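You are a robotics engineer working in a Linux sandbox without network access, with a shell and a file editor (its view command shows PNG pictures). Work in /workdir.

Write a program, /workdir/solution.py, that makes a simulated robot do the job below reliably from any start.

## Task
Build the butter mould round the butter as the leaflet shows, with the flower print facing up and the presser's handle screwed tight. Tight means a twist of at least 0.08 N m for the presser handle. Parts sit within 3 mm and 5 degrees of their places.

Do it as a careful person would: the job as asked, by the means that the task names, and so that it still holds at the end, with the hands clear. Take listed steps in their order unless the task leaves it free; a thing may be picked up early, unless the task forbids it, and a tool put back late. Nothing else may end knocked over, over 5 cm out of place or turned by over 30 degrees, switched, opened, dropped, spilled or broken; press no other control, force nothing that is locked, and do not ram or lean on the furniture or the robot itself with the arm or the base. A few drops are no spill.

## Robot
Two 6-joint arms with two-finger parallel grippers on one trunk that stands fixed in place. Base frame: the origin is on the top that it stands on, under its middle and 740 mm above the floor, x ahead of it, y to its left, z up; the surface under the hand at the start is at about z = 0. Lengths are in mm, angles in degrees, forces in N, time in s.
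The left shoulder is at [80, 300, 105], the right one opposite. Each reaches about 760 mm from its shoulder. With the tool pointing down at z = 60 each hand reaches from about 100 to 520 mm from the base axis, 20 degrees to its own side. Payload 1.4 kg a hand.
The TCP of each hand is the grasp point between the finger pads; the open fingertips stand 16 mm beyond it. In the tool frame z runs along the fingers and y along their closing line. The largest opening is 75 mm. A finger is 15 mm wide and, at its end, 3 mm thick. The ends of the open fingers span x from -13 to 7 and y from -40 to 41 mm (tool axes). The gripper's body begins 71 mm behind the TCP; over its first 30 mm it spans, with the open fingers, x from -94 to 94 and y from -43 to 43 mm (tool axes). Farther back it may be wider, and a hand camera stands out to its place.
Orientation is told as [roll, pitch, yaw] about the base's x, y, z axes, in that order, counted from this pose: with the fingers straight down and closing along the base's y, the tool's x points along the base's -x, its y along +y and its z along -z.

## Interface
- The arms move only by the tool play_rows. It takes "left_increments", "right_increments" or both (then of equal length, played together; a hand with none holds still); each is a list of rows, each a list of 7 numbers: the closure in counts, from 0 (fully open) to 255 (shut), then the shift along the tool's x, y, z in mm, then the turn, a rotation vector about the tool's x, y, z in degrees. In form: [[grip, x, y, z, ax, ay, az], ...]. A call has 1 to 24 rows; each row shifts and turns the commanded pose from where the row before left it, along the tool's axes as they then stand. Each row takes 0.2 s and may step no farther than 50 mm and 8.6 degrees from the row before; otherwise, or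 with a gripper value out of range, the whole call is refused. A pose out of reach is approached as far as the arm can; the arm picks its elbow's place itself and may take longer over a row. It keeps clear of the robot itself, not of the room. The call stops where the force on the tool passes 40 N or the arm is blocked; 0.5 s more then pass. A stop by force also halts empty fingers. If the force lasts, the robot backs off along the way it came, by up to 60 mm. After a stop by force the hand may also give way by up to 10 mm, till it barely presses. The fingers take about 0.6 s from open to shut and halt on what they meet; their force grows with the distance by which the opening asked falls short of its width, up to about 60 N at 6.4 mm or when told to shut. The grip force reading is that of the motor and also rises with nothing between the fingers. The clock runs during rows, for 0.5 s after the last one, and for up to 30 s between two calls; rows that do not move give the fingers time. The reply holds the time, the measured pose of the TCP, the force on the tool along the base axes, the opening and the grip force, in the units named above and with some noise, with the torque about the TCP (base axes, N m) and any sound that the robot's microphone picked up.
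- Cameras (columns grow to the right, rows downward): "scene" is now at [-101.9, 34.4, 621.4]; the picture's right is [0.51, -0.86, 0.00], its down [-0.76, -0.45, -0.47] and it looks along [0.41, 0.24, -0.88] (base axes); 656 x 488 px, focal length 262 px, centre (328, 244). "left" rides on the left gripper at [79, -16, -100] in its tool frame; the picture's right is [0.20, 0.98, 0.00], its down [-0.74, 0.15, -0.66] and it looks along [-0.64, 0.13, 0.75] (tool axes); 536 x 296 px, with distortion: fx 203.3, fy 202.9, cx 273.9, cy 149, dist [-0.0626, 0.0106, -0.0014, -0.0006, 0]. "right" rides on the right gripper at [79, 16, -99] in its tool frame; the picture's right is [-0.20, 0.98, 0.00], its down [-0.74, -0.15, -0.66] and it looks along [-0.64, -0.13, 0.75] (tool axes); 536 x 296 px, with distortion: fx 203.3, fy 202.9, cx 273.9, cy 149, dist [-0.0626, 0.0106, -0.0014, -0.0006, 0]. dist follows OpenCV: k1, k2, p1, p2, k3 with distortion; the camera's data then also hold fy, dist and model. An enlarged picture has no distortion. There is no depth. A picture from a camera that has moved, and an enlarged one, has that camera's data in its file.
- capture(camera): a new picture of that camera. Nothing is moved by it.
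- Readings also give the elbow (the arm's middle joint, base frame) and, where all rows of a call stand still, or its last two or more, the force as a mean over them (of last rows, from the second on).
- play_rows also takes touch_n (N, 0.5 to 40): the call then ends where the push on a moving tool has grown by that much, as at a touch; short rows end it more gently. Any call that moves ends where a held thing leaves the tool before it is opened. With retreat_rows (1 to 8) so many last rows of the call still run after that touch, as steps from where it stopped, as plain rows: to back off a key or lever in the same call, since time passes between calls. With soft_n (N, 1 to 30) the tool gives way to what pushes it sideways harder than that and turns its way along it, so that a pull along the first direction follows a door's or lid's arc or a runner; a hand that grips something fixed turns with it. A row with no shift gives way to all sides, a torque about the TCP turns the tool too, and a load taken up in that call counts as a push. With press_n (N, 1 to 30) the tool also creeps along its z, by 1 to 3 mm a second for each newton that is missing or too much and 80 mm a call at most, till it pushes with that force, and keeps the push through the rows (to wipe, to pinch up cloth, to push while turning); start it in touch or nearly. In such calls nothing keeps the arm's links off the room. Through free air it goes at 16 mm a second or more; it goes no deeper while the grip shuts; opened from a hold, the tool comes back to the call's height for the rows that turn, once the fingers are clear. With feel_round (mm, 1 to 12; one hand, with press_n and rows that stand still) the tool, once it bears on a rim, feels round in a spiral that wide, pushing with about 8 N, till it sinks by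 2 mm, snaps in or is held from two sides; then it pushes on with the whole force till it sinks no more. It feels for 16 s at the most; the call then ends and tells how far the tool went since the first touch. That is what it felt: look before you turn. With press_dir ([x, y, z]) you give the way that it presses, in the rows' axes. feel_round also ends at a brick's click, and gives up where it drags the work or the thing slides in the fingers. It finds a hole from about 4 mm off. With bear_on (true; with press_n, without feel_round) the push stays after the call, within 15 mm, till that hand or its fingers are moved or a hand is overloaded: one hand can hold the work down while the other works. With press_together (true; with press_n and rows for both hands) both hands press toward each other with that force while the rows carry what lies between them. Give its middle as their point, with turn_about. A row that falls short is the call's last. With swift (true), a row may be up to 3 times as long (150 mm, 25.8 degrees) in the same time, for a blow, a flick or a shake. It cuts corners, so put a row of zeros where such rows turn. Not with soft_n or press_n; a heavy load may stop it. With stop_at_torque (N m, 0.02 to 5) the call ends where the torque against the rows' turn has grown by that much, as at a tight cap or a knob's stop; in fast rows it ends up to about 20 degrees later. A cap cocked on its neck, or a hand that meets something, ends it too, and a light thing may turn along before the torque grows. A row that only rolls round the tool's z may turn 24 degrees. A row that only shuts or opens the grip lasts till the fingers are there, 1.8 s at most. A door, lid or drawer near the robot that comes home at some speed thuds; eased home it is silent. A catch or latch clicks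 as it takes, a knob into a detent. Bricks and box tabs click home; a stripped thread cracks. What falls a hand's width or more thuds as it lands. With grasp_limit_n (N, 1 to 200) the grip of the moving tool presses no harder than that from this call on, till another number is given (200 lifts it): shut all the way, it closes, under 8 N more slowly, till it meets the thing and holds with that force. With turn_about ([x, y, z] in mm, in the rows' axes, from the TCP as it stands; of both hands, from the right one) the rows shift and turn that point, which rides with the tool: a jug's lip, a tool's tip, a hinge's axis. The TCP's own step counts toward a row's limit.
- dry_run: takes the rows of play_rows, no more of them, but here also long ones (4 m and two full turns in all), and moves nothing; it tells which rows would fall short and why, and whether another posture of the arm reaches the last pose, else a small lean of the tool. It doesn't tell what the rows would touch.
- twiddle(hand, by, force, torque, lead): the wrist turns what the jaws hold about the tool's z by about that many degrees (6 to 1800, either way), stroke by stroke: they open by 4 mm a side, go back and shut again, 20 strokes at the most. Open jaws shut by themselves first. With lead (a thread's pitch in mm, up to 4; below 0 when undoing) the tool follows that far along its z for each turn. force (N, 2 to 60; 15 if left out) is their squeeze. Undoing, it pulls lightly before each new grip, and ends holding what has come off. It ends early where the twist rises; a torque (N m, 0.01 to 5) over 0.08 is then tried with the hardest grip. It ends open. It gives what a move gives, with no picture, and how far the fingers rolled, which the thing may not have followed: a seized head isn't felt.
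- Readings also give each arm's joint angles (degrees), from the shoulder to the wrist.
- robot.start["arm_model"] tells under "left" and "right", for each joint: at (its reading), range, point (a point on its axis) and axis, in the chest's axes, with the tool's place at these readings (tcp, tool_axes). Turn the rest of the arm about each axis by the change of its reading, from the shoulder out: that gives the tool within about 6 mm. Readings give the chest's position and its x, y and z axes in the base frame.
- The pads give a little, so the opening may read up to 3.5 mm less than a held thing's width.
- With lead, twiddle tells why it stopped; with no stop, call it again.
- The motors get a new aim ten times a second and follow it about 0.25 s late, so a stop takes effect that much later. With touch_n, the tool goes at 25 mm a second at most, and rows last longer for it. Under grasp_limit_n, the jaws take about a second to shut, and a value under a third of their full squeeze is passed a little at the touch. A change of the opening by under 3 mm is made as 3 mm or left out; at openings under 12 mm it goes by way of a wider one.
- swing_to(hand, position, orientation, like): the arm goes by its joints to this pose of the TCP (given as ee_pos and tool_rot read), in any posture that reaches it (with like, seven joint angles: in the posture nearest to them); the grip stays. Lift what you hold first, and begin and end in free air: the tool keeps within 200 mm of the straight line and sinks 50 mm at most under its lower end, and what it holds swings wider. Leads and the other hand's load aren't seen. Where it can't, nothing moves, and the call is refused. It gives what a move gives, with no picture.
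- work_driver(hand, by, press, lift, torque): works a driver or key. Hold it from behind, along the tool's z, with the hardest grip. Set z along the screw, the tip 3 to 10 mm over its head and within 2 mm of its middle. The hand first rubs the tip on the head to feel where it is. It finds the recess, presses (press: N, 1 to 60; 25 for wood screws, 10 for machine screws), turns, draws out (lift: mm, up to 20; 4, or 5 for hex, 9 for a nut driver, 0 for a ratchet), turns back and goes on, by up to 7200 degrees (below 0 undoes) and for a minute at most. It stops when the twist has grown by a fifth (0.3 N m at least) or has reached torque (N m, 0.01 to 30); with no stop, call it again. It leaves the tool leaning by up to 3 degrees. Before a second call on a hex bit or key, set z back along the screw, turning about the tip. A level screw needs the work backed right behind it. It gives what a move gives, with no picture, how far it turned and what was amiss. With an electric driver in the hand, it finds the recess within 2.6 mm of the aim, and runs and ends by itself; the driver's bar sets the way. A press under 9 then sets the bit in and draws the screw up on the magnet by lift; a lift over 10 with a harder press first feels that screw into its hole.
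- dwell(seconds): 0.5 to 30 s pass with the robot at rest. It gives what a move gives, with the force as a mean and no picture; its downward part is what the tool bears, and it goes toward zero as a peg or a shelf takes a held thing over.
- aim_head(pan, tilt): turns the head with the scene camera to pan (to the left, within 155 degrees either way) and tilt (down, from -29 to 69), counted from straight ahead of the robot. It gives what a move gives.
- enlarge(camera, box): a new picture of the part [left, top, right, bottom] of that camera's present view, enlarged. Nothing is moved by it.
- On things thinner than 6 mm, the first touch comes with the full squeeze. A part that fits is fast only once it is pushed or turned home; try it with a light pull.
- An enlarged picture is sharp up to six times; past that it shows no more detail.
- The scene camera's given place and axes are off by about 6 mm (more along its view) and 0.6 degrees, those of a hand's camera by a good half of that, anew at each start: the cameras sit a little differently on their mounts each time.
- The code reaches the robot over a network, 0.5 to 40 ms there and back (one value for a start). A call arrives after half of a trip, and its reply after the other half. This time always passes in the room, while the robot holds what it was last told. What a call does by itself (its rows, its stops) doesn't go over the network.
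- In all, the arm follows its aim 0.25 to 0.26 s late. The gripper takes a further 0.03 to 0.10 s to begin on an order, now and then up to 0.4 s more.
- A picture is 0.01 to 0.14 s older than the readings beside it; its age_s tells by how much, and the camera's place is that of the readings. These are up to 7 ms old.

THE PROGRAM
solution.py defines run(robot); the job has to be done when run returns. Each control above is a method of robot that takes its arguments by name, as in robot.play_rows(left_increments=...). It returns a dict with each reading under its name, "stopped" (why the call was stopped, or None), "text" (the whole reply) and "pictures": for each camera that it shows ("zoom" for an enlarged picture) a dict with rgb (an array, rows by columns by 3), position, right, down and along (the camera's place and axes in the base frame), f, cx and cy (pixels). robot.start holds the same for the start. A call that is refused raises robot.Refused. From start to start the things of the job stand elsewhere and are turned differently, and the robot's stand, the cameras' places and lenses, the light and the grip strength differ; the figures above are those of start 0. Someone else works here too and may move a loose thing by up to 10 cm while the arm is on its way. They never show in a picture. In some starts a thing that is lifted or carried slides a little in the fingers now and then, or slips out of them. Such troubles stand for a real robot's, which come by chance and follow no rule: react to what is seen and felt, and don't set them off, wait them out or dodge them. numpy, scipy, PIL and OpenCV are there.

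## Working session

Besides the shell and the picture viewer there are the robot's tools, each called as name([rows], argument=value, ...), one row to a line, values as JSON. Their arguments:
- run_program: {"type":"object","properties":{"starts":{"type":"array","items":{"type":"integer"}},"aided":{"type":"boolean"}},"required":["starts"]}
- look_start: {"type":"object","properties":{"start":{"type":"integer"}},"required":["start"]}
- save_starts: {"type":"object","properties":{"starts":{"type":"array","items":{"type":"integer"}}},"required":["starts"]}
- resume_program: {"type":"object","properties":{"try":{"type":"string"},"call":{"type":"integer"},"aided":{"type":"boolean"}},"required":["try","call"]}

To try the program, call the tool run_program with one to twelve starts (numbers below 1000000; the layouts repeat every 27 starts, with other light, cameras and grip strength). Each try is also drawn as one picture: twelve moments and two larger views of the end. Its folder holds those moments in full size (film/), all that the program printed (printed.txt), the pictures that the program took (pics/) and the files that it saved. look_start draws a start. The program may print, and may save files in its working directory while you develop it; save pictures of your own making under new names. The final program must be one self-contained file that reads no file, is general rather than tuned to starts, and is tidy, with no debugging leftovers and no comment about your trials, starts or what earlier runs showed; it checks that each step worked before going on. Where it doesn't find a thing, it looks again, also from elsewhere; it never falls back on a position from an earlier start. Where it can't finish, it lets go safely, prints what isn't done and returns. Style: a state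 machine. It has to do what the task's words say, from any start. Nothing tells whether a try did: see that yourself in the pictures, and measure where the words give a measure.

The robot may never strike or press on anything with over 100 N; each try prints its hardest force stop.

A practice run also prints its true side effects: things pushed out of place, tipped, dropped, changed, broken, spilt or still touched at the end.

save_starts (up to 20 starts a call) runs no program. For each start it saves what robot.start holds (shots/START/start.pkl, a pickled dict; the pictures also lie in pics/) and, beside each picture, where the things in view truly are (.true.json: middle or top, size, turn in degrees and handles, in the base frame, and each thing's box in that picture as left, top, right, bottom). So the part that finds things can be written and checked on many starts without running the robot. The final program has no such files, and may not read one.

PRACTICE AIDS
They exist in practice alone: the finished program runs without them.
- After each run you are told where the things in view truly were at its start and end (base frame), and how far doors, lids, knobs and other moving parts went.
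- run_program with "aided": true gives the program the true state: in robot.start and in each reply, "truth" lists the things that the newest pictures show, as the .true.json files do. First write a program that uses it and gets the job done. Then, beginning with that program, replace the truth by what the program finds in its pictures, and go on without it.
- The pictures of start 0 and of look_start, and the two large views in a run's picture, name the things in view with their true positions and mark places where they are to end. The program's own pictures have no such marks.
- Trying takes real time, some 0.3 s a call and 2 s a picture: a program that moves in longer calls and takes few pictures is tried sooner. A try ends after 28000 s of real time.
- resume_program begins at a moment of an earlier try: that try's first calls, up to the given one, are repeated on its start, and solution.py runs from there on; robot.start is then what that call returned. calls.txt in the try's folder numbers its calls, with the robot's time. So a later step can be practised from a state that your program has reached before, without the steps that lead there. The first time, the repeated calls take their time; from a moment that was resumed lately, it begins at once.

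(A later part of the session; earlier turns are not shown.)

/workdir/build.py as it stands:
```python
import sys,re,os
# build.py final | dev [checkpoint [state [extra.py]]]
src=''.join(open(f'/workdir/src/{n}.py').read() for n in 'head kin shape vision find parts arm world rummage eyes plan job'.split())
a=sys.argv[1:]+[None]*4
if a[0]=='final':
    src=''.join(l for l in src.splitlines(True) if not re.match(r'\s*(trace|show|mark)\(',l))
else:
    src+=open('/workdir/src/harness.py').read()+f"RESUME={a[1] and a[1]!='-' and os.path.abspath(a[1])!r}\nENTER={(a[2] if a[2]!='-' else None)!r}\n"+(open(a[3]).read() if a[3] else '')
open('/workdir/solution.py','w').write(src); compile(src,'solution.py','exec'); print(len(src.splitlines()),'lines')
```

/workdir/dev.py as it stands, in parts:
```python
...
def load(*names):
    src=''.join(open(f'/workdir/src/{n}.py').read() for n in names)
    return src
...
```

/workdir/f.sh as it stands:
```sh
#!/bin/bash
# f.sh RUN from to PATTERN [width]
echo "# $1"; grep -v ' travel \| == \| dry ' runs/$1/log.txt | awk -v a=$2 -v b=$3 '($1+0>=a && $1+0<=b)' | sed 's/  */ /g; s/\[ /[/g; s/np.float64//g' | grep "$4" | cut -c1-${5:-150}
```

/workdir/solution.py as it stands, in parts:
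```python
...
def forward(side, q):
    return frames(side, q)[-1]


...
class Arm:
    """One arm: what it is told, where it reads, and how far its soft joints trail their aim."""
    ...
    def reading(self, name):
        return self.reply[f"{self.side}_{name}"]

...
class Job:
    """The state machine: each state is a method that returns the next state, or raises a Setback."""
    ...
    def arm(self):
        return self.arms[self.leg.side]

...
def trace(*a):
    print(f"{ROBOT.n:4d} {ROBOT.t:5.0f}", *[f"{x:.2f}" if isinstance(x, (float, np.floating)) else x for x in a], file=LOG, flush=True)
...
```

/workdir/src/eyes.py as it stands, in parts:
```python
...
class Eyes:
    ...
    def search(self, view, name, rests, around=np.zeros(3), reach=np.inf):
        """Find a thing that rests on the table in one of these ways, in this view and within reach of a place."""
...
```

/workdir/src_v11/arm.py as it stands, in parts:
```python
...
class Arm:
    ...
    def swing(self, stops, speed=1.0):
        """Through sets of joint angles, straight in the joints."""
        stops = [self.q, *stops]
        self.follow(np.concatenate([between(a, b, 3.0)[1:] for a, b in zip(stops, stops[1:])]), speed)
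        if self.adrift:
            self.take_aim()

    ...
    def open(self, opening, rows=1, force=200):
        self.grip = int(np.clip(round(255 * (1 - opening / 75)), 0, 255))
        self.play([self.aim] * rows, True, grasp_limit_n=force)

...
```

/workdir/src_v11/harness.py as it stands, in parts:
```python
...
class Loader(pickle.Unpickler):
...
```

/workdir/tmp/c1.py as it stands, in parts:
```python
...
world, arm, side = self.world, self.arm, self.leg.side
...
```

```bash
cd /workdir && cat src/arm.py
```

```text
# ---------------------------------------------------------------- driving an arm

DRAG = np.array([0.3, 0.7, 0.7, 0.5, 0.5, 0.5])
LAG_DOUBT = np.array([np.diag([d, 0.4 * d]) ** 2 for d in DRAG])


class Setback(Exception):
    """A step has not worked."""


class Arm:
    """One arm: what it is told, where it reads, and how far its soft joints trail their aim."""

    def __init__(self, robot, side):
        self.robot, self.side, self.reply = robot, side, robot.start
        self.q = inverse(side, tool_pose(robot.start, side))
        self.aim, self.way, self.grip, self.adrift = self.q.copy(), np.zeros(6), 0, False
        self.lag, self.lag_cov = np.c_[np.zeros(6), DRAG], LAG_DOUBT.copy()

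    def reading(self, name):
        return self.reply[f"{self.side}_{name}"]

    def rows(self, aims, longest=np.inf, widest=np.inf):
        poses, rows = forward(self.side, np.r_[[self.aim], aims]), []
        for A, B in zip(poses, poses[1:]):
            step = untwist(inv(A) @ B)
            parts = int(max(np.linalg.norm(step[:3]) / longest, np.linalg.norm(step[3:]) / widest)) + 1
            stops = [blend(A, B, k / parts) for k in range(parts + 1)]
            rows += [[self.grip, *untwist(inv(a) @ b).tolist()] for a, b in zip(stops, stops[1:])]
        return rows

    def play(self, aims, slipping=False, **options):
        """A row to each set of joint angles; where the fingers are expected to slip, that is no setback."""
        aims = np.clip(aims, 0.1 - HIGH, HIGH - 0.1)
        rows = self.rows(aims, 49, 8.5)
        for first in range(0, len(rows), 24):
            self.reply = self.robot.play_rows(**{self.side + "_increments": rows[first:first + 24]}, **options)
            self.q = inverse(self.side, tool_pose(self.reply, self.side))
            if self.reply["stopped"]:
                self.aim, self.way = self.q, np.zeros(6)
                if slipping and "left the tool" in self.reply["stopped"]:
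                    return
                raise Setback(f"the {self.side} arm stopped: {self.reply['stopped']}")
            if "out of reach" in self.reply["text"]:
                self.aim, self.way, self.adrift = self.q + self.lag[:, 0], np.zeros(6), True
                if np.linalg.norm((forward(self.side, self.aim) - forward(self.side, aims[-1]))[:3, 3]) < 5:
                    return
                raise Setback(f"the {self.side} arm fell short")
        self.aim = aims[-1]

    def take_aim(self):
        """After a row has fallen short, tell the arm anew where to be, so that the next rows start from a known pose."""
        T = forward(self.side, self.aim) @ inv(DOWN)
        with suppress(self.robot.Refused):
            self.reply = self.robot.swing_to(hand=self.side, position=T[:3, 3].tolist(), like=list(self.reading("joint angles")),
                                             orientation=Rotation.from_matrix(T[:3, :3]).as_euler("xyz", degrees=True).tolist())
            self.q, self.adrift = inverse(self.side, tool_pose(self.reply, self.side)), False

    def leading(self, path):
        """Aims that lie ahead of the path by each joint's sag and friction."""
        aims, anchor = [], self.q.copy()
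        for q in path:
            moves = np.abs(q - anchor) > 0.15 * DRAG
            self.way = np.where(moves, np.sign(q - anchor), self.way)
            anchor = np.where(moves, q, anchor)
            aims.append(q + self.lag[:, 0] + self.way * self.lag[:, 1])
        return aims

    def follow(self, path, speed=1.0, free=True):
        """Ease along joint angles; a move through free air also teaches the joints' lag."""
        path = np.r_[[self.q], path]
        poses = forward(self.side, path)
        steps = np.array([untwist(inv(A) @ B) for A, B in zip(poses, poses[1:])])
        cost = np.maximum(np.linalg.norm(steps[:, :3], axis=1) / 40, np.linalg.norm(steps[:, 3:], axis=1) / 7) / speed
        along = np.r_[0, np.cumsum(cost + 1e-9)]
        count = np.arange(int(along[-1] + 2.2))
        pace = np.cumsum(np.minimum(np.minimum(count + 1, count[::-1] + 0.6) / 2.5, 1.0))
        rows = np.stack([np.interp(pace / pace[-1] * along[-1], along, joint) for joint in path.T], 1)
        before = self.q
        self.play(self.leading(rows))
        if free:
            self.learn(before)

    def settle(self, q, within):
        """Creep to these joint angles, and again if the soft joints leave the tool farther off than so many mm."""
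        for _ in range(3):
            self.follow([q], 0.1)
            if np.linalg.norm((forward(self.side, q) - forward(self.side, self.q))[:3, 3]) < within:
                break

    def learn(self, before):
        travel = min(np.linalg.norm(self.q - before) / 40, 1.5)
        for j in range(6):
            self.lag_cov[j] += np.diag([0.6, 0.2]) ** 2 * DRAG[j] ** 2 * (travel ** 2 + 0.02)
            h = np.array([1.0, self.way[j]])
            short = self.aim[j] - self.q[j] - h @ self.lag[j]
            if abs(self.q[j] - before[j]) > 0.15 * DRAG[j] or short * self.way[j] > 0:
                gain = self.lag_cov[j] @ h / (h @ self.lag_cov[j] @ h + (0.15 * DRAG[j]) ** 2)
                self.lag[j] += gain * short
                self.lag_cov[j] -= np.outer(gain, h @ self.lag_cov[j])
        self.lag[:, 1] = np.clip(self.lag[:, 1], 0.2 * DRAG, 2.5 * DRAG)

    def unlearn(self):
        """Doubt the lag again, as a move that met something has taught it wrongly."""
        self.lag[:, 1], self.lag_cov = np.minimum(self.lag[:, 1], DRAG), LAG_DOUBT.copy()

    def swing(self, stops, speed=1.0):
        """Through sets of joint angles, straight in the joints."""
        stops = [self.q, *stops]
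        self.follow(np.concatenate([between(a, b, 3.0)[1:] for a, b in zip(stops, stops[1:])]), speed)
        if self.adrift:
            self.take_aim()

    def touch_down(self):
        """Go straight down till what is held meets something."""
        T = forward(self.side, self.aim)
        self.play([inverse(self.side, shift(z=-drop) @ T) for drop in np.arange(2, max(T[2, 3], 3), 10)], touch_n=6)

    def relax(self):
        """Stop pressing: aim at where the arm is."""
        self.way = np.zeros(6)
        self.play([self.q + self.lag[:, 0]])

    def open(self, opening, rows=1, force=200):
        self.grip = int(np.clip(round(255 * (1 - opening / 75)), 0, 255))
        self.play([self.aim] * rows, True, grasp_limit_n=force)

    def shut(self, force):
        self.open(0, 3, force)


def folded(q):
    return np.r_[q[0], -10, 90, 35, 0, q[5]]


def between(a, b, step):
    return np.linspace(a, b, int(np.abs(np.subtract(b, a)).max() / step) + 2)
```

```bash
cd /workdir && ./f.sh 052_start243 475 480 "." 200 | grep -v "note\|ERR"; cat > tmp/c33.py <<'E'
import glob,re,numpy as np
R=[]
for d in sorted(glob.glob('runs/0[4-5]*/log.txt')):
    if d[5:8] in('040','041','047','048','049'): continue
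    L=open(d).read().splitlines()
    for i,l in enumerate(L):
        if '== release' in l:
            name=l.split()[4]; 
            prev=[x for x in L[max(i-60,0):i] if ' watch [' in x]
            nxt=L[i:i+12]; op=[x for x in nxt if 'opened' in x]; rl=[x for x in nxt if 'relaxed' in x]
            if not op: continue
            v=lambda s:np.array(re.search(r'\[(.*?)\]',s)[1].split(),float)
            if np.linalg.norm(v(op[0]))>4: print('BIG',d[5:-8],op[0],name)
            if name=='end' and prev and 'TRUTH' in ''.join(nxt):
                t=max([int(m) for x in nxt for m in re.findall(r'side\(\S+,5\d y\S+ t(\d+)',x)]+[0])
                R.append((t,*v(prev[-1]),*v(rl[0]),*v(op[0])))
R=np.array(R); np.set_printoptions(precision=1,suppress=True,linewidth=150)
print(len(R)); print(R[R[:,0]>2]); print(R[R[:,0]<=2].mean(0),R[R[:,0]<=2].std(0))
E
python3 tmp/c33.py
```

```text
# 052_start243
 475 598 TRUTH side(435,402,58 y-9 t0) end(490,360,74 y171 t1) side(425,338,60 y171 t1) end(370,381,62 y-9 t1)
 475 598 relaxed [-0.79 0.58 2.37]
 476 599 TRUTH side(425,339,58 y171 t1) end(370,381,62 y-9 t0)
 477 600 TRUTH side(437,409,58 y-9 t11) end(491,361,62 y170 t0) side(425,339,58 y171 t0)
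 477 600 opened [-2.44 30.47 4.45] 15.00
BIG 042_start162  426   454   opened [-0.28 25.5   1.3 ] 14.90 end
BIG 042_start181  116   136   opened [ 2.45 -2.08  2.98] 50.40 butter
BIG 042_start184  187   208   opened [-0.32  0.1   4.5 ] 50.30 butter
BIG 045_start189  494   629   opened [-1.57 24.6   3.66] 15.10 end
BIG 045_start212  162   167   opened [-4.19 -0.82  0.48] 50.50 butter
BIG 045_start212  444   497   opened [-3.29  0.48 -3.4 ] 14.60 end
BIG 050_start224  175   192   opened [-4.02  2.15  5.33] 50.40 butter
BIG 050_start240  427   556   opened [ 1.49 -0.13  5.04] 14.60 end
BIG 052_start224  123   131   opened [-1.71  1.47  7.34] 50.20 butter
BIG 052_start243  477   600   opened [-2.44 30.47  4.45] 15.00 end
BIG 052_start246  165   185   opened [-2.58  2.25  4.1 ] 50.80 butter
BIG 052_start246  219   272   opened [-3.15  2.5   2.03] 15.80 side
BIG 052_start248  162   173   opened [-0.44 -0.87  5.16] 50.40 butter
BIG 052_start251  101   123   opened [-3.26  1.02  3.23] 50.20 butter
BIG 052_start251  155   178   opened [-5.17  2.45  5.95] 50.40 butter
BIG 052_start251  402   502   opened [-1.16 -0.5   3.83] 14.60 end
93
[[11.  -0.2  0.4  6.4 -0.   0.3 -0.1 -0.6  0.3  0.2 -0.6  0.5  0.1]
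 [ 8.   0.4  0.5 18.4 -0.2 -0.4 -0.   0.3  1.3  3.1 -1.6 24.6  3.7]
 [10.   0.1  0.6  6.8  0.1  0.3 -0.1  0.8 -0.9 -0.9  0.4 -0.3 -0.7]
 [11.   0.6 -0.3  7.8 -0.5 -0.   0.2 -1.1  0.4  0.8 -2.   0.5  0.7]
 [11.  -0.4 -0.7  9.2 -0.   0.2  0.   0.4  0.8  0.2  0.2  0.9  0.5]
 [ 8.  -0.6 -0.2  5.1  0.2  0.2  0.   0.3  0.9  3.2 -0.   0.6  3.4]
 [ 8.   0.7  0.9  5.8  0.3  0.1 -0.1  0.   0.  -0.1  0.1  0.   0. ]
 [11.  -0.2  1.   8.9  0.6  0.1  0.2 -0.8  0.6  2.4 -2.4 30.5  4.5]
 [11.   3.2  0.5  9.8  0.8 -2.5 -0.1 -0.6 -0.4  0.4 -0.7 -0.3  0.2]
 [ 9.  -0.1 -0.3  5.7  0.2  0.1 -0.1  0.4  0.2 -0.3  0.4  0.3 -0.3]
 [11.  -0.2 -0.3  8.5 -0.3  0.4  0.   0.2 -0.7  0.  -1.  -0.5  0.3]
 [ 8.  -3.3 -0.2  6.6 -0.2  2.5 -0.1  0.1 -0.6 -0.8  0.1 -0.5 -0.8]]
[ 0.1 -0.  -0.   4.2 -0.   0.2 -0.  -0.1  0.1 -0.3 -0.1  0.4 -0.2] [0.4 1.  0.4 2.3 0.3 0.7 0.2 0.5 0.5 0.9 0.7 2.9 1.3]
```

```bash
cd /workdir && cat src/kin.py | sed -n 58,116p; ls runs/052_start243/ck | tr '\n' ' ' | cut -c1-600; grep -n "== " runs/052_start243/log.txt | awk -F: '{print $2}' | awk '$1>=416 && $1<=490' | tr '\n' ';'; echo;  grep "== " runs/052_start251/log.txt | awk '$1>=85 && $1<=113' | tr '\n' ';'; ./f.sh 052_start251 92 104 "watch \[\|fk\|opened\|TRUTH\|STOP" 150
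```

```text
def wrap(angle, period=360.0):
    return (angle + period / 2) % period - period / 2


def blend(A, B, t):
    return A @ twist(untwist(inv(A) @ B) * t)


DOWN = turn("y", 180)
MOUNT = {"left": np.array([60.0, 300.0, 105.0]), "right": np.array([60.0, -300.0, 105.0])}
MAST = turn("y", -15)
SHOULDER, UPPER, FORE, BEND, LINK = 20.0, 264.0, 252.24, 13.76, 74.0
CRANK = np.array([44.0, 0.0, 166.3])
LOW = np.array([-140.0, -88.0, 22.0, -88.0, -80.0, -118.0])
HIGH = np.array([140.0, 118.0, 165.0, 88.0, 80.0, 118.0])


def frames(side, q):
    """Frames of upper arm, forearm, wrist link and tool, for one or many sets of joint angles."""
    q = np.moveaxis(np.asarray(q, float), -1, 0)
    upper = pose(None, MOUNT[side]) @ turn("z", q[0]) @ shift(SHOULDER) @ turn("y", q[1])
    fore = upper @ shift(z=UPPER) @ turn("y", q[2] - BEND)
    link = fore @ shift(z=FORE) @ turn("y", q[3] + BEND)
    tool = link @ shift(z=LINK) @ turn("x", -q[4]) @ turn("z", q[5]) @ shift(*CRANK)
    return upper, fore, link, tool


def forward(side, q):
    return frames(side, q)[-1]


def inverse(side, T):
    """Joint angles for one or many tool poses; beyond the arm's length the elbow comes out past its stop."""
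    R = T[..., :3, :3]
    w = T[..., :3, 3] - R @ CRANK - MOUNT[side]
    heading = np.arctan2(w[..., 1], w[..., 0])
    R = turn("z", -np.degrees(heading))[..., :3, :3] @ R
    swing = np.arcsin(np.clip(R[..., 1, 2], -1, 1))
    pitch = np.arctan2(R[..., 0, 2], R[..., 2, 2]) % (2 * np.pi)
    r = np.hypot(w[..., 0], w[..., 1]) - SHOULDER - LINK * np.sin(pitch)
    z = w[..., 2] - LINK * np.cos(pitch)
    c = np.clip((r * r + z * z - UPPER ** 2 - FORE ** 2) / (2 * UPPER * FORE), -1, 1)
    elbow = np.arccos(c)
    lift = np.arctan2(r, z) - np.arctan2(FORE * np.sin(elbow), UPPER + FORE * c)
    normal = R[..., 0, :] * np.cos(pitch)[..., None] - R[..., 2, :] * np.sin(pitch)[..., None]
    roll = np.arctan2(-normal[..., 1], normal[..., 0])
    q = np.degrees(np.stack([heading, lift, elbow, pitch - lift - elbow, swing, roll], -1))
    return q + [0, 0, BEND, -BEND, 0, 0]


def leeway(q, daring=0.0):
    """Degrees to the nearest end of a joint's useful range, or to where the hand may fold back on to the upper arm."""
    fold = 166 + daring - 11 * np.cos(np.radians(q[..., 5])) - 0.35 * q[..., 3] - q[..., 2]
    return np.minimum(np.minimum(q - LOW, HIGH - q).min(-1), fold)


def tool_pose(reply, side):
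    rot = Rotation.from_euler("xyz", reply[side + "_tool_rot"], degrees=True).as_matrix()
    return pose(rot @ DOWN[:3, :3], reply[side + "_ee_pos"])
0025.pkl 0028.pkl 0031.pkl 0036.pkl 0054.pkl 0057.pkl 0060.pkl 0070.pkl 0083.pkl 0090.pkl 0098.pkl 0106.pkl 0110.pkl 0137.pkl 0146.pkl 0153.pkl 0156.pkl 0165.pkl 0168.pkl 0196.pkl 0206.pkl 0209.pkl 0217.pkl 0220.pkl 0247.pkl 0256.pkl 0263.pkl 0266.pkl 0274.pkl 0287.pkl 0294.pkl 0298.pkl 0306.pkl 0309.pkl 0322.pkl 0331.pkl 0338.pkl 0341.pkl 0352.pkl 0355.pkl 0378.pkl 0388.pkl 0395.pkl 0398.pkl 0409.pkl 0416.pkl 0419.pkl 0427.pkl 0431.pkl 0464.pkl 0479.pkl 0486.pkl 0487.pkl 0500.pkl 0505.pkl 0515.pkl 0518.pkl 0551.pkl 0565.pkl 0572.pkl 0584.pkl 0588.pkl 0599.pkl 0606.pkl 0609.pkl 0617.pkl 0620.p
 416   498 == choose side 2; 416   498 == approach end 2; 419   507 == grasp end 2; 427   514 == carry end 2; 431   525 == line_up end 2; 464   571 == push end 2; 474   591 == release end 2; 479   603 == check end 2; 486   614 == choose end 2; 486   614 == approach side 1; 487   619 == recover side 1; 488   621 == survey side 1;
  86   108 == line_up butter; 100   119 == release butter; 103   125 == check butter; 113   139 == recover butter; 113   139 == survey butter;# 052_start251
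 92 114 TRUTH butter(490,175,71 y-175 t0)
 92 114 fk [0.75 -1.18 7.21 -0.05 0.02 0.11] [0.17 -1.11 -1.99 0.42 -0.24 0.32]
 95 114 watch [0.78 -1.72 7. -0.1 0. 0.13] in hand [-1.95 -0.33 0.11 -0.07 0.07 -0.13]
 96 118 TRUTH butter(491,175,68 y-175 t1)
 96 118 fk [0.49 -0.48 1.97 -0.01 0.19 -0.15] [-0.07 0.77 -0.87 -0.25 -0.25 0.15]
 97 119 TRUTH butter(492,174,67 y-175 t0)
 97 119 fk [0.21 0.09 1.31 0.08 -0. 0.13] [-0.08 0.75 -2.24 0.64 -0.19 -0.49]
 100 119 watch [-0.35 -0.73 2.41 0.06 0.11 0.12] in hand [-1.98 -0.36 0.02 -0.07 0.07 -0.12]
 101 123 TRUTH butter(492,174,64 y-174 t0)
 101 123 opened [-3.26 1.02 3.23] 50.20
```

```bash
cd /workdir && cat > tmp/dbg.py <<'E'
PATIENCE=6
_play=Arm.play
def play(self,aims,*a,**k):
    try: return _play(self,aims,*a,**k)
    finally: trace("PLAY",len(aims),k,"aim",self.aim,"q",self.q,"d",(forward(self.side,self.q)-forward(self.side,self.aim))[:3,3],self.reading("force"),self.reading("joint angles"),self.reply["text"][:90].replace("\n"," "))
Arm.play=play
def check(self):
    for _ in range(3): self.arm.play([self.arm.aim]*2)
Job.check=check
E
python3 build.py dev runs/052_start243/ck/0464.pkl - tmp/dbg.py; grep -n "^RESUME\|^ENTER" solution.py
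```

```text
2619 lines
2609:RESUME='/workdir/runs/052_start243/ck/0464.pkl'
2610:ENTER=None
```

resume_program(try="052_start243", call=464, aided=true)

```text
start 243: the program ran to its end; ended at 611 s after 23 calls; force stops 0; side effects: none; picture: runs/053_start243/film.png
truly, at the start (base frame, mm): butter mould base middle [431.0, 371.0, 18.0], turned -9.0 degrees; flower print plate middle [83.0, 105.0, 6.0], turned -102.0 degrees; chilled butter block middle [480.0, 195.0, 24.0], turned -103.0 degrees; grooved side board middle [220.0, 466.0, 46.0], turned -122.0 degrees; end board middle [118.0, 475.0, 42.0], turned -32.0 degrees; clamping yoke middle [367.0, 770.0, 21.0], turned 70.0 degrees; grooved side board middle [181.0, 490.0, 46.0], turned -122.0 degrees; end board middle [167.0, 554.0, 42.0], turned -32.0 degrees; clamping yoke middle [242.0, 655.0, 21.0], turned -59.0 degrees; presser plate middle [168.0, -52.0, 15.0], turned 24.0 degrees; presser handle middle [343.0, -37.0, 17.0], turned -58.0 degrees; milk setting bowl middle [538.0, -160.0, 42.0], turned -94.0 degrees; butter saucer middle [311.0, 88.0, 6.0], turned -94.0 degrees; leaflet middle [682.0, 300.0, 133.0], turned -94.0 degrees; board rack middle [181.0, 490.0, 11.0], turned -122.0 degrees
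truly, at the end (base frame, mm): butter mould base middle [431.0, 371.0, 18.0], turned -9.0 degrees; chilled butter block middle [431.0, 370.0, 64.0], turned -10.0 degrees; grooved side board middle [435.0, 402.0, 58.0], turned -9.0 degrees; end board middle [491.0, 361.0, 62.0], turned 171.0 degrees; clamping yoke middle [367.0, 770.0, 21.0], turned 70.0 degrees; grooved side board middle [425.0, 339.0, 58.0], turned 171.0 degrees; end board middle [370.0, 381.0, 62.0], turned -9.0 degrees; clamping yoke middle [242.0, 655.0, 21.0], turned -59.0 degrees; presser plate middle [168.0, -52.0, 15.0], turned 24.0 degrees; presser handle middle [343.0, -37.0, 17.0], turned -58.0 degrees; leaflet middle [682.0, 300.0, 133.0], turned -94.0 degrees; board rack middle [181.0, 490.0, 11.0], turned -122.0 degrees; butter saucer middle [311.0, 88.0, 6.0], turned -94.0 degrees
```

```bash
cd /workdir && ./f.sh 053_start243 0 999 "PLAY\|opened\|relaxed" 330 | sed 's/time_s.*//'
```

```text
# 053_start243
 465 573 PLAY 10 {} aim [-5.26 28.47 62.1 84.54 20.77 95.47] q [-5.36 29.13 60.68 80.32 21.2 95.61] d [20.34 -1.6 5.3 ] [3.4, -0.5, 2.8] [5.4, 29.1, 0.0, 60.8, 80.2, 111.2, -95.7] 
 469 583 PLAY 21 {} aim [-4.99 27.8 62.25 85.04 20.76 95.98] q [-5.24 28.63 61.68 80.33 20.99 95.79] d [20.09 -3. -0.09] [2.0, -0.8, -0.5] [5.3, 28.6, 0.0, 61.7, 80.3, 111.0, -95.8] 
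 470 584 PLAY 4 {} aim [-5.29 27.78 63.09 84.26 21.38 95.38] q [-5.4 28.64 61.85 80.29 21.05 95.41] d [19.17 -3.36 1.53] [2.0, -0.3, 0.3] [5.4, 28.6, 0.0, 61.8, 80.3, 111.0, -95.4] 
 474 594 PLAY 21 {} aim [-4.86 27.72 62.34 84.99 21.33 96.06] q [-5.16 29.04 61.49 80.32 21.43 95.66] d [21.22 -3.77 -2.56] [0.9, -1.0, -0.4] [5.2, 29.0, 0.0, 61.5, 80.3, 111.5, -95.6] 
 475 595 PLAY 4 {} aim [-5.26 27.95 62.8 84.38 20.71 95.36] q [-5.5 29.03 61.75 80.24 21.36 95.45] d [19.81 -2.04 0.74] [2.2, 1.0, -0.6] [5.5, 29.0, 0.0, 61.8, 80.3, 111.3, -95.5] 
 476 598 PLAY 9 {} aim [-5.13 26.91 77.59 70.63 20.71 95.32] q [-5.45 27.3 76.69 67.53 21.19 95.39] d [15.31 -2.57 4.11] [4.0, 0.0, 0.9] [5.4, 27.3, 0.0, 76.7, 67.5, 111.2, -95.4] 
 480 604 PLAY 1 {} aim [-5.17 27.35 75.87 74.03 21.08 95.61] q [-5.38 27.39 75.74 68.63 20.98 95.52] d [20.54 -3.67 2.51] [0.0, 0.5, -4.1] [5.4, 27.4, 0.0, 75.8, 68.6, 111.0, -95.5] 
 480 604 relaxed [-0.56 1.33 2.86]
 481 605 PLAY 3 {'grasp_limit_n': 8} aim [-5.17 27.35 75.87 74.03 21.08 95.61] q [-5.41 27.29 75.81 68.62 20.97 95.6 ] d [20.34 -3.87 2.81] [3.0, -0.8, -0.9] [5.4, 27.3, 0.0, 75.8, 68.7, 111.0, -95.6] 
 482 606 PLAY 1 {'grasp_limit_n': 8} aim [-5.17 27.35 75.87 74.03 21.08 95.61] q [-5.41 27.37 75.81 73.72 21.02 95.49] d [1.54 -1.97 0.11] [0.5, -0.2, 0.3] [5.4, 27.3, 0.0, 75.9, 73.7, 111.0, -95.5] 
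 482 606 opened [-2.09 27.47 3.82] 14.00
 483 607 PLAY 1 {'grasp_limit_n': 200} aim [-5.17 27.35 75.87 74.03 21.08 95.61] q [-5.43 27.32 75.88 73.67 21.01 95.57] d [1.54 -2.17 0.11] [0.4, -0.4, -0.2] [5.4, 27.3, 0.0, 75.9, 73.7, 111.0, -95.5] 
 484 609 PLAY 6 {} aim [-5.23 27.36 71.86 79.06 21.38 95.61] q [-5.43 27.34 72.44 78.89 21.17 95.49] d [-1.24 -1.81 -2.86] [-1.6, -0.2, -1.1] [5.4, 27.3, 0.0, 72.5, 78.8, 111.1, -95.5] 
 485 610 PLAY 2 {} aim [-5.23 27.36 71.86 79.06 21.38 95.61] q [-5.43 27.34 72.46 78.86 21.17 95.49] d [-1.24 -1.81 -2.96] [-1.6, 0.8, -1.6] [5.4, 27.3, 0.0, 72.5, 78.8, 111.1, -95.5] 
 486 611 PLAY 2 {} aim [-5.23 27.36 71.86 79.06 21.38 95.61] q [-5.43 27.34 72.46 78.86 21.17 95.49] d [-1.24 -1.81 -2.96] [-1.5, -0.2, -1.0] [5.4, 27.3, 0.0, 72.5, 78.8, 111.1, -95.5] 
 487 612 PLAY 2 {} aim [-5.23 27.36 71.86 79.06 21.38 95.61] q [-5.43 27.34 72.46 78.86 21.17 95.49] d [-1.24 -1.81 -2.96] [-1.8, 0.1, -1.7] [5.4, 27.3, 0.0, 72.5, 78.8, 111.1, -95.5] 
```

```bash
cd /workdir && ./f.sh 052_start243 419 464 "fk\|note l base\|REGAIN\|TRUTH\|grasp \[" 140 | head -40; ./f.sh 052_start243 479 486 "note l base\|REGAIN" 140
```

```text
# 052_start243
 426 513 grasp [-1.1 0.71 0.55 -0.4 -0.23 -0.07] 10.30 59.80
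 427 514 TRUTH end(119,476,62 y-32 t1)
 428 520 TRUTH end(398,485,150 y-143 t11)
 429 523 TRUTH end(493,353,165 y170 t7)
 430 523 note l base 0.57 0.19 259 17.95 [1.1 -5.97 0.19 -0.25 -0.09 0.25] False
 430 523 note l base 0.41 0.18 96 8.63 [0.25 -5.11 0.08 -0.62 -0.01 -0.07] False
 430 523 note l base 0.79 0.73 249 4.92 [-6.5 -5.85 -0.46 -0.08 0.28 0.46] True
 431 525 TRUTH end(500,359,150 y170 t5)
 431 525 fk [1.68 -11.73 86.72 -3.57 -0.54 -0.21] [0.28 0.93 -0.32 2.88 -0.57 0.62]
 434 525 note l base 0.88 0.86 77 4.33 [0.02 -1.38 0.23 -0.19 -0.03 -0. ] True
 434 525 note l base 0.88 0.77 66 1.61 [0.04 -0.31 -0.26 -0.04 -0.07 0.13] True
 435 531 TRUTH end(499,359,136 y170 t3)
 435 531 fk [0.13 -8.71 73.04 -2. 0.04 -0.32] [0.27 0.42 0.79 4.1 -0.29 0.36]
 436 533 TRUTH end(495,360,131 y170 t2)
 436 533 fk [-0.01 -3.44 70.08 -1.17 0.15 -0.15] [0.22 -0.45 -0.55 4.71 0.3 -0.49]
 437 534 TRUTH end(497,360,135 y170 t2)
 437 534 fk [0.4 -7.45 72.39 -1.81 -0.02 -0.01] [0.02 0.27 -0.84 5.2 0.36 -0.49]
 440 534 note l base 0.89 0.88 63 2.51 [0.37 -0.85 0.68 -0.09 -0.09 0.08] True
 440 534 note l base 0.95 0.91 67 0.12 [0.01 0.01 0.02 0.02 -0.01 0.05] True
 441 541 TRUTH end(501,360,138 y171 t3)
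 441 541 fk [0.29 -11.94 74.02 -2.69 -0.15 -0.05] [0.1 0.8 -0.74 6.47 0.37 -0.46]
 442 543 TRUTH end(502,361,137 y171 t3)
 442 543 fk [1.87 -12.88 73.59 -2.77 -0.35 0.5 ] [0.24 0.53 -0.19 7.18 0.19 0.02]
 443 545 TRUTH end(500,360,130 y170 t2)
 443 545 fk [0.82 -9.91 67.24 -1.31 -0.06 -0.26] [0.05 0.12 0.05 7.62 -0.34 0.36]
 446 545 note l base 0.90 0.89 62 0.54 [-0.24 -0.31 0.25 -0.03 0.01 0.04] True
 446 545 note l base 0.94 0.89 68 0.11 [0.02 0.07 0.06 0.03 -0. 0.02] True
 447 551 TRUTH end(500,360,132 y171 t2)
 447 551 fk [0.51 -10.1 70.36 -1.82 -0.15 0.11] [0.11 -0.74 -0.43 7.53 -0.37 -0.13]
 448 552 TRUTH end(499,360,132 y170 t2)
 448 552 fk [0.65 -9.53 70.05 -1.74 -0.01 -0.02] [0.04 -0.75 0.05 7.63 -0.25 0.43]
 449 554 TRUTH end(497,360,132 y171 t2)
 449 554 fk [0.46 -7.03 69.67 -1.45 -0.14 0.08] [0.11 -0.5 -0.58 7.59 0.28 -0.1 ]
 452 554 note l base 0.90 0.89 63 0.52 [-0.14 -0.21 0.24 -0.03 0. 0.07] True
 452 554 note l base 0.95 0.93 67 0.12 [-0.01 0.08 0.08 0.02 -0. 0.01] True
 453 559 TRUTH end(500,360,135 y171 t3)
 453 559 fk [1. -11.35 72.39 -2.37 -0.19 0.2 ] [0.09 0.44 -0.54 7.73 0.26 0.06]
 454 561 TRUTH end(499,360,133 y170 t2)
 454 561 fk [0.77 -9.38 70.38 -1.72 -0.22 -0.14] [0.14 0.45 -0.46 7.69 0.2 0.45]
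# 052_start243
 482 603 note l base 0.55 0.41 306 0.26 [-1.64 -1.61 0.78 0.02 0.14 0.15] True
 482 603 note l base 0.39 0.20 306 1.12 [0.18 0.08 -0.15 -0.11 -0.08 -0.07] True
 482 603 note l base 0.83 0.68 62 4.35 [-1.09 -1.42 0.09 -0.14 0.16 0.05] True
 482 603 note l base 0.80 0.17 51 0.79 [-0.32 0.04 0.32 0.02 0.03 0.03] True
 486 614 note l base 0.93 0.92 75 1.95 [0.02 1.08 -0.24 0.16 0.01 -0.05] True
 486 614 note l base 0.91 0.87 95 2.00 [0.34 0.25 -0.27 0.03 -0.06 -0.09] True
```

```bash
cd /workdir && cat > tmp/c34.py <<'E'
exec(open('/workdir/tmp/rp.py').read().split("if __name__")[0])
R=[]
for d in [d for g in sys.argv[1:] for d in sorted(glob.glob(f'runs/{g}*'))]:
    for f in sorted(glob.glob(d+'/ck/*')):
        job,st,n=Loader(open(f,'rb')).load()
        if job.leg: a=job.arm; R.append((d[5:],n,st,job.leg.name,a.side,a.q,a.aim,a.lag.copy(),job.world.value[a.side+' joints']))
pickle.dump(R,open('/tmp/rp/lags.pkl','wb'))
E
time python3 tmp/c34.py 042 045 050 052; cat > tmp/c35.py <<'E'
import pickle,numpy as np
np.set_printoptions(precision=1,suppress=True,linewidth=170)
R=pickle.load(open('/tmp/rp/lags.pkl','rb')); print(len(R))
L=np.array([r[7][:,0] for r in R]); print('lag pct',*[np.percentile(L,p,axis=0) for p in (0.5,2,50,98,99.5)],sep='\n')
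seen=set()
for r in R:
    if np.abs(r[7][:,0]).max()>2 and (r[0],r[3]) not in seen: seen.add((r[0],r[3])); print(*r[:5],r[5],r[6]-r[5],r[7][:,0],r[8][3:])
E
python3 tmp/c35.py
```

```text
4189
lag pct
[-0.9 -1.8 -2.4 -2.1 -1.1 -0.9]
[-0.6 -1.3 -1.8 -1.  -0.8 -0.6]
[ 0.  -0.2 -0.2  0.  -0.   0. ]
[1.3 0.7 1.3 1.3 0.7 0.8]
[1.5 1.1 3.1 4.5 1.  1. ]
042_start162 53 choose plate left [134.8  55.   32.6  27.8  -1.1  -0.8] [ 0.1  0.2  0.9 -0.3  0.6  0.5] [ 0.  -0.5  2.5 -0.5  0.7  1.1] [ 6.9 -1.3 -2.1]
042_start162 236 choose side 2 left [ 3.8 36.3 39.2 78.8 -1.4 13.5] [-0.2  1.6 -1.7  5.1  0.2  0.2] [-0.2  0.3 -0.6  3.4  0.3 -0.1] [ 8.5 -1.6 -1.4]
042_start162 403 push end 2 left [-5.4 28.3 60.1 80.4 20.7 95.2] [-0.2 -1.   0.6  7.   0.9 -0.1] [-0.1 -0.4  0.5  5.5  0.5  0.1] [ 8.1 -1.4 -1.4]
042_start162 528 line_up yoke 1 left [-5.9 35.1 56.3 79.7 20.6 95.1] [ 0.2  0.3  0.9  2.5  0.9 -0.2] [-0.1  0.3  0.7  3.5  0.5  0. ] [ 8.2 -1.3 -1.5]
042_start162 634 grasp handle left [ -72.9   36.1   56.6   85.    42.8 -108.6] [-0.3 -0.3  2.4 -1.4  0.6 -0.4] [-0.1 -1.   2.8 -1.7  0.3  0. ] [ 8.4 -1.3 -1.4]
042_start171 529 choose handle right [ 64.5  50.7  37.1  51.4  16.1 -24.6] [-0.2  3.2 -5.   2.7  0.3 -0.4] [-0.   1.9 -3.8  1.8 -0.1 -0. ] [ 3.5 -0.4  5. ]
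042_start173 139 recover butter right [-46.4  43.9  39.7  83.9   7.8 -20.2] [-0.2  1.6 -2.1  0.9  0.5 -0.2] [-0.1  1.1 -2.1  0.8  0.1 -0.1] [-1.2 -2.  -2.8]
042_start174 600 grasp presser left [-77.2  49.3  38.   76.6   0.8 -14.4] [-0.1 -0.6  2.4 -1.2  0.6  0.6] [ 0.1 -0.8  2.  -0.6  0.3  0.3] [-2.8  2.  -0.8]
042_start180 177 carry side 1 right [ 66.8  34.2  36.4  73.3  13.6 -35.3] [-0.  -0.9 -1.4 -0.4  0.1  0.2] [ 0.2 -0.  -2.   0.1 -0.1 -0. ] [ 0.3 -0.3  1.3]
042_start181 87 grasp butter right [ 36.7  53.7  21.6  81.2  10.7 -28.7] [-0.3 -1.1  3.4 -1.8  0.6 -0.2] [-0.1 -1.   2.5 -0.5  0.2 -0. ] [ 4.8 -2.1  1.6]
042_start181 573 recover handle left [-22.4  35.   69.8  61.1  -1.4   7.3] [ 1.5  0.  -2.3  1.2 -0.3  1.1] [ 1.2  0.6 -2.3  1.2  0.1  0.9] [-1.  -0.8  0.7]
042_start184 160 grasp butter left [-39.6  34.7  48.1  81.3   0.4 -19.6] [ 1.1  0.9 -2.5  1.5 -0.1  0.4] [ 1.   0.2 -2.2  1.4 -0.2  0.6] [2.3 3.4 3.8]
042_start184 480 line_up yoke 1 left [-20.1  47.4  43.1  78.2 -39.6 -90.6] [ 0.7  1.1 -3.1  2.1  0.3  0.1] [ 1.   0.3 -2.8  1.9 -0.1  0.3] [2.4 3.2 3.8]
045_start173 216 choose butter right [-135.    53.3   37.1   26.3   -0.1    0.1] [-0.2  2.  -2.8  1.2 -0.2 -0.3] [-0.1  1.4 -2.   1.4  0.  -0.1] [-0.7 -1.1 -0.6]
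045_start173 359 line_up end 2 left [-69.4  38.7  43.   58.5  -3.1  -1.4] [ 0.4 -0.6  3.  -2.1  0.4 -0.3] [ 0.7 -1.5  3.3 -2.4 -0.   0.3] [-1.3  0.2  4.5]
045_start173 400 grasp end 1 left [ -58.9  -25.9  149.7    5.9   64.9 -116. ] [ 1.6 -0.3  2.5 -3.9  0.4  1.3] [ 1.2  0.3  1.9 -2.8  0.2  1.2] [-2.   0.1  4.5]
045_start173 468 line_up yoke 1 left [-72.1  43.6  39.9  62.   -1.3  -3.8] [ 0.5 -0.5  3.2 -1.7 -0.3  0.1] [ 0.8 -1.5  3.5 -2.2  0.2  0.6] [-2.   0.2  4.5]
045_start189 250 choose side 2 left [ 4.  37.7 38.2 79.  -1.8 13.1] [-0.1  1.1 -1.4  5.  -0.   0.3] [-0.1 -0.  -0.6  3.5  0.1  0.2] [ 8.  -1.2 -1.6]
045_start189 420 push end 2 left [-5.4 29.  60.1 80.3 20.9 94.8] [ 0.1 -0.8 -0.2  7.6  0.  -0.4] [ 0.1 -0.4 -0.3  6.3  0.1 -0. ] [ 7.8 -1.1 -1.6]
045_start189 789 screw handle left [ 15.   28.5  61.5  80.1   1.3 -24.7] [ 0.4  0.4 -0.2  4.2  0.2 -0.1] [ 0.2 -0.4  0.3  2.6  0.1 -0.1] [ 8.  -1.1 -1.4]
045_start191 173 recover butter left [135.2  57.1  30.3  30.6  -0.4   0.1] [-0.2 -1.2  3.6 -2.   0.2  0.1] [-0.3 -1.6  3.5 -2.   0.4 -0.1] [ 2.1 -1.6  1.5]
045_start191 352 check side 1 right [41.4 47.7 41.4 58.7 -8.1 19.2] [-0.6  0.8 -2.8  1.7  0.6 -0.1] [-0.7  0.  -2.3  1.4  0.6 -0.1] [-1.4 -1.5 -4.5]
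045_start191 420 choose end 2 left [-24.4  24.9  61.9  67.1 -17.9  35.6] [ 0.2  2.3 -3.2  1.5 -0.   0.3] [ 0.1  1.4 -2.2  0.9 -0.  -0.1] [ 2.1 -1.8  1.5]
045_start191 620 choose presser right [46.3 40.4 36.2 75.4 -6.6 25.6] [-0.6 -1.  -2.3  1.1  0.3 -0.3] [-0.7 -0.3 -2.3  1.2  0.3 -0.3] [-1.2 -1.3 -4.6]
045_start192 107 choose butter left [134.7  55.6  33.2  28.3   0.1  -0. ] [ 0.4 -0.2  1.8 -1.2 -0.3  0.4] [ 0.3 -1.1  2.2 -0.7  0.   0.1] [ 1.1  2.3 -0.5]
045_start193 123 choose butter right [-134.8   56.8   30.9   29.3   -0.1    0. ] [-0.  -1.1  3.5 -1.8 -0.3  0.4] [ 0.1 -1.8  3.5 -1.3 -0.1  0. ] [3.6 0.6 3.3]
045_start197 116 choose butter left [134.7  56.6  31.   29.3   0.4  -0.3] [ 0.5 -0.9  3.3 -2.2 -0.5  0.5] [ 0.3 -1.7  3.4 -1.5 -0.2  0.1] [ 3.3 -0.2  0.8]
045_start200 454 choose yoke 1 left [-71.5  43.5  33.2  66.2  -2.3  -4.1] [ 0.1  1.5 -2.5  1.5 -0.2  0. ] [-0.   0.7 -2.1  1.1 -0.   0. ] [-2.   0.1  4.7]
045_start204 133 grasp side 2 right [ 61.6  50.   24.7  79.2  10.2 -25.1] [ 0.1 -1.3  3.2 -1.7  0.4 -0.5] [-0.  -1.4  3.  -1.8 -0.2  0. ] [-1.8  1.   0.8]
045_start209 196 line_up side 1 left [-46.   46.8  42.3  57.1 -11.7  17. ] [-0.4  1.4 -2.8 -0.4 -0.2 -0.5] [-0.1  0.6 -2.2 -0.5 -0.6 -0.2] [-0.6  0.3 -0.6]
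045_start209 405 grasp yoke 2 right [ 49.3  52.6  28.4  77.7 -17.9  45.7] [ 0.5 -0.8  1.6 -0.5 -0.3  0.4] [ 0.1 -1.5  2.3 -0.6  0.   0. ] [-1.3 -0.  -0.2]
045_start211 628 carry handle left [-71.   31.9  77.2  48.4  -5.   -0.5] [ 0.8 -3.1 -1.   1.1  0.1  0.6] [ 0.7 -2.2 -0.3  0.5  0.3  0.4] [2.7 3.2 3.4]
045_start212 422 line_up end 1 right [ 45.4  52.3  24.5  54.1  22.  -18.6] [ 0.2 -3.7  7.  -4.  -0.3  0.6] [-0.1 -4.   6.7 -3.5  0.2  0.2] [ 2.6 -3.8  1. ]
050_start218 167 choose butter left [135.3  53.5  37.6  26.4  -0.2   0.1] [-0.2  2.3 -3.5  2.2  0.1  0.2] [-0.3  1.5 -2.6  1.3  0.5 -0.2] [ 2.1 -1.7  1.9]
050_start218 516 line_up presser right [46.2 53.4 23.8 84.3 -5.9 25.9] [-0.5 -1.6  3.5 -2.2 -0.3  0.1] [-0.7 -1.8  3.7 -2.5  0.1 -0.2] [-1.2 -1.3 -4.9]
050_start219 373 choose end 2 right [-134.9   55.2   32.8   29.4   -0.1    0.4] [-0.3  0.3  1.9 -1.2 -0.2  0.1] [-0.1 -0.4  2.1 -1.4  0.  -0.1] [ 0.6 -1.5 -0.8]
050_start219 596 choose yoke 2 left [ -25.5   54.1   23.9   83.7  -38.6 -109.4] [ 1.5 -1.7  3.8 -2.4 -1.1  0.6] [ 1.2 -1.7  2.6 -1.9 -0.7  0.3] [ 1.2  2.3 -0.4]
050_start224 280 choose side 2 left [-18.9  45.   30.3  70.2  12.8 -22.2] [ 0.   1.9 -3.   1.9  0.4 -0. ] [-0.   0.9 -2.6  1.5  0.   0.1] [ 2.9 -0.4  0.8]
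050_start234 123 recover butter right [-134.2   56.4   31.1   29.8   -0.5    0.4] [-0.5 -1.1  3.1 -1.9  0.   0.2] [-0.3 -1.3  3.1 -1.3  0.3 -0.1] [-0.2 -0.2  1.5]
050_start234 183 grasp side 1 right [ 67.4  39.3  41.9  72.6  12.9 -35.3] [ 0.3  2.  -3.   1.1  0.   0.2] [ 0.1  1.4 -2.9  1.6 -0.2  0.1] [ 0.2 -0.2  1.3]
050_start235 129 carry side 2 left [ 13.5  11.3  97.6  71.8  15.9 -83.3] [ 1.  -0.8 -3.   1.4 -1.5  0.6] [ 0.8 -0.3 -2.1  0.9 -1.1  0.6] [-0.9 -0.7  0.5]
050_start235 166 grasp side 1 left [ -7.5  17.1  73.8  79.2 -17.1  75.6] [ 1.5 -0.4 -2.5  1.4 -1.8  0.9] [ 1.1 -0.  -2.5  1.5 -0.9  0.8] [-0.9 -0.7  0.5]
050_start235 307 grasp yoke 1 left [ 29.8 -24.1 120.1  83.4  -6.1 103.8] [ 2.4  0.3 -0.6  0.6 -2.2  2.6] [ 1.9  0.8 -1.1  0.2 -1.4  2.2] [-1.  -0.9  0.6]
050_start235 553 grasp handle left [-21.9  41.5  49.4  78.7  -0.8   7.4] [ 0.5  1.  -2.7  1.2 -0.7  0.4] [ 0.4  0.2 -2.   1.6 -0.2  0.2] [-0.9 -0.9  0.6]
050_start237 500 push yoke 2 left [-60.3  37.1  57.2  80.6  48.8 -92.1] [-0.2  0.  -2.8  1.8 -0.2 -0.3] [-0.2 -0.7 -2.4  1.7  0.3 -0.3] [-2.   1.   2.4]
050_start238 404 grasp end 2 right [ 61.   31.4  61.9  40.6  12.1 -10.7] [ 0.4  0.4  2.1 -1.6 -0.2 -0.5] [ 0.1 -0.4  2.2 -2.1 -0.5 -0.2] [ 1.3 -0.9 -0. ]
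050_start238 649 line_up presser right [ 56.9  36.9  61.   76.7 -23.  -99.8] [ 0.4 -1.8  3.4 -2.4 -1.6  0.7] [ 0.2 -1.3  3.5 -2.2 -1.1  0.3] [ 1.2 -0.6 -0.2]
050_start238 682 grasp handle right [ 12.   -6.  113.2  82.6 -34.7 113.4] [-1.  -1.2  2.1 -1.4 -1.1 -0. ] [-0.6 -0.6  2.  -1.2 -0.7 -0.1] [ 1.1 -0.6 -0.2]
050_start240 134 line_up side 2 right [ 13.1 -12.4 124.9  30.5   6.9  -1.7] [ 0.3  0.3 -0.7 -3.1 -0.2  0.6] [ 0.1 -0.3 -0.1 -2.2  0.3  0.3] [-0.2 -4.6 -1.6]
050_start241 239 check side 1 left [-77.5  50.1  29.2  79.3  24.9 -54.9] [-0.2  2.  -2.9  1.4  0.5 -0.1] [-0.1  0.9 -2.3  0.9  0.7 -0.1] [ 3.2 -0.5 -1.1]
052_start231 134 carry side 2 right [ 62.1  48.8  41.   69.6  10.1 -25.1] [ 0.4  1.5 -3.4  1.2 -0.   0.3] [ 0.3  0.5 -2.2  0.6  0.3  0. ] [-1.6  1.   0.8]
052_start231 278 carry end 1 right [ 69.4  54.3  37.8  46.1  13.2 -14.5] [ 0.4  1.7 -2.7  1.4  0.3  0.4] [ 0.3  0.9 -2.   0.9  0.1  0.1] [-1.5  1.1  0.7]
052_start243 54 choose plate left [134.9  53.9  34.4  27.2   0.1  -0.8] [ 0.   0.9 -0.8  0.5 -0.   0.6] [-0.3  1.7 -2.9  1.9  0.3  0.6] [ 7.1 -1.4 -2.1]
052_start243 464 push end 2 left [-5.4 29.7 59.  80.2 21.1 95.9] [ 0.1  0.6 -0.9  7.7 -0.3  0.2] [ 0.2  0.  -0.6  6.4 -0.   0.1] [ 8.2 -1.1 -1.7]
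052_start243 487 recover side 1 left [-5.6 23.9 65.5 79.9 22.4 95. ] [ 0.  -0.1 -0.4  4.3 -0.   0. ] [ 0.  -0.1 -0.4  4.3 -0.   0. ] [ 8.3 -1.1 -1.7]
052_start249 511 grasp presser left [-78.1  46.6  40.8  83.2  -9.4  81.7] [-0.7 -0.4  1.9 -1.4  0.4 -0.5] [-0.4 -1.2  2.3 -1.8  0.6 -0. ] [ 4.7 -1.1 -0.7]
real	0m31.754s
user	0m3.027s
sys	0m4.115s
```

```bash
cd /workdir; cat > tmp/lagx.py <<'E'
PATIENCE=6
def wake(self):
    arm=self.arms['left']; raised = np.array([-10, -5, 85, 20, 0, 0])
    arm.swing([arm.q - [0, 35, 0, 0, 0, 0], raised]); arm.swing([np.r_[120, raised[1:]]])
    def go(q,n,still=0):
        arm.play(np.r_[np.linspace(arm.aim,q,n+1)[1:],[q]*still] if still else np.linspace(arm.aim,q,n+1)[1:]); rep('go %d'%n)
    def rep(s): trace("L",s,(arm.aim-arm.q)[1:4],(forward('left',arm.q)-forward('left',arm.aim))[:3,3])
    for q3 in (60,40,32,24):
        for d in (12,-4,2):
            q=np.array([120,30,q3,70,0,0.]); trace("L -----",q3,d)
            arm.play(np.r_[np.linspace(arm.aim,q+np.array([0,-.5,1,-.5,0,0])*d,8)[1:]]); arm.play([arm.aim]*12)
            go(q,4)
            for k in (1,1,4,12): arm.play([arm.aim]*k); rep('still %d'%k)
Job.wake=wake
E
python3 build.py dev - - tmp/lagx.py
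```

```text
2624 lines
```

run_program(starts=[251], aided=true)

```text
start 251: the program ran to its end; ended at 155 s after 87 calls; force stops 0; side effects: none; picture: runs/054_start251/film.png
truly, at the start (base frame, mm): butter mould base middle [492.0, 172.0, 18.0], turned -175.0 degrees; flower print plate middle [267.0, 42.0, 6.0], turned -102.0 degrees; chilled butter block middle [192.0, 86.0, 24.0], turned 63.0 degrees; grooved side board middle [461.0, 492.0, 46.0], turned -105.0 degrees; end board middle [360.0, 470.0, 42.0], turned -15.0 degrees; clamping yoke middle [148.0, 438.0, 21.0], turned -141.0 degrees; grooved side board middle [417.0, 504.0, 46.0], turned -105.0 degrees; end board middle [385.0, 561.0, 42.0], turned -15.0 degrees; clamping yoke middle [558.0, 560.0, 21.0], turned 168.0 degrees; presser plate middle [100.0, -71.0, 15.0], turned -11.0 degrees; presser handle middle [265.0, -203.0, 17.0], turned 8.0 degrees; milk setting bowl middle [550.0, -294.0, 42.0], turned -102.0 degrees; board rack middle [417.0, 504.0, 11.0], turned -105.0 degrees; butter saucer middle [359.0, -18.0, 6.0], turned -102.0 degrees
truly, at the end (base frame, mm): butter mould base middle [492.0, 172.0, 18.0], turned -175.0 degrees; flower print plate middle [267.0, 42.0, 6.0], turned -102.0 degrees; chilled butter block middle [192.0, 86.0, 24.0], turned 63.0 degrees; grooved side board middle [461.0, 492.0, 46.0], turned -105.0 degrees; end board middle [360.0, 470.0, 42.0], turned -15.0 degrees; clamping yoke middle [148.0, 438.0, 21.0], turned -141.0 degrees; grooved side board middle [417.0, 504.0, 46.0], turned -105.0 degrees; end board middle [385.0, 561.0, 42.0], turned -15.0 degrees; clamping yoke middle [558.0, 560.0, 21.0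], turned 168.0 degrees; presser plate middle [100.0, -71.0, 15.0], turned -11.0 degrees; presser handle middle [265.0, -203.0, 17.0], turned 8.0 degrees; milk setting bowl middle [550.0, -294.0, 42.0], turned -102.0 degrees; butter saucer middle [359.0, -18.0, 6.0], turned -102.0 degrees
```

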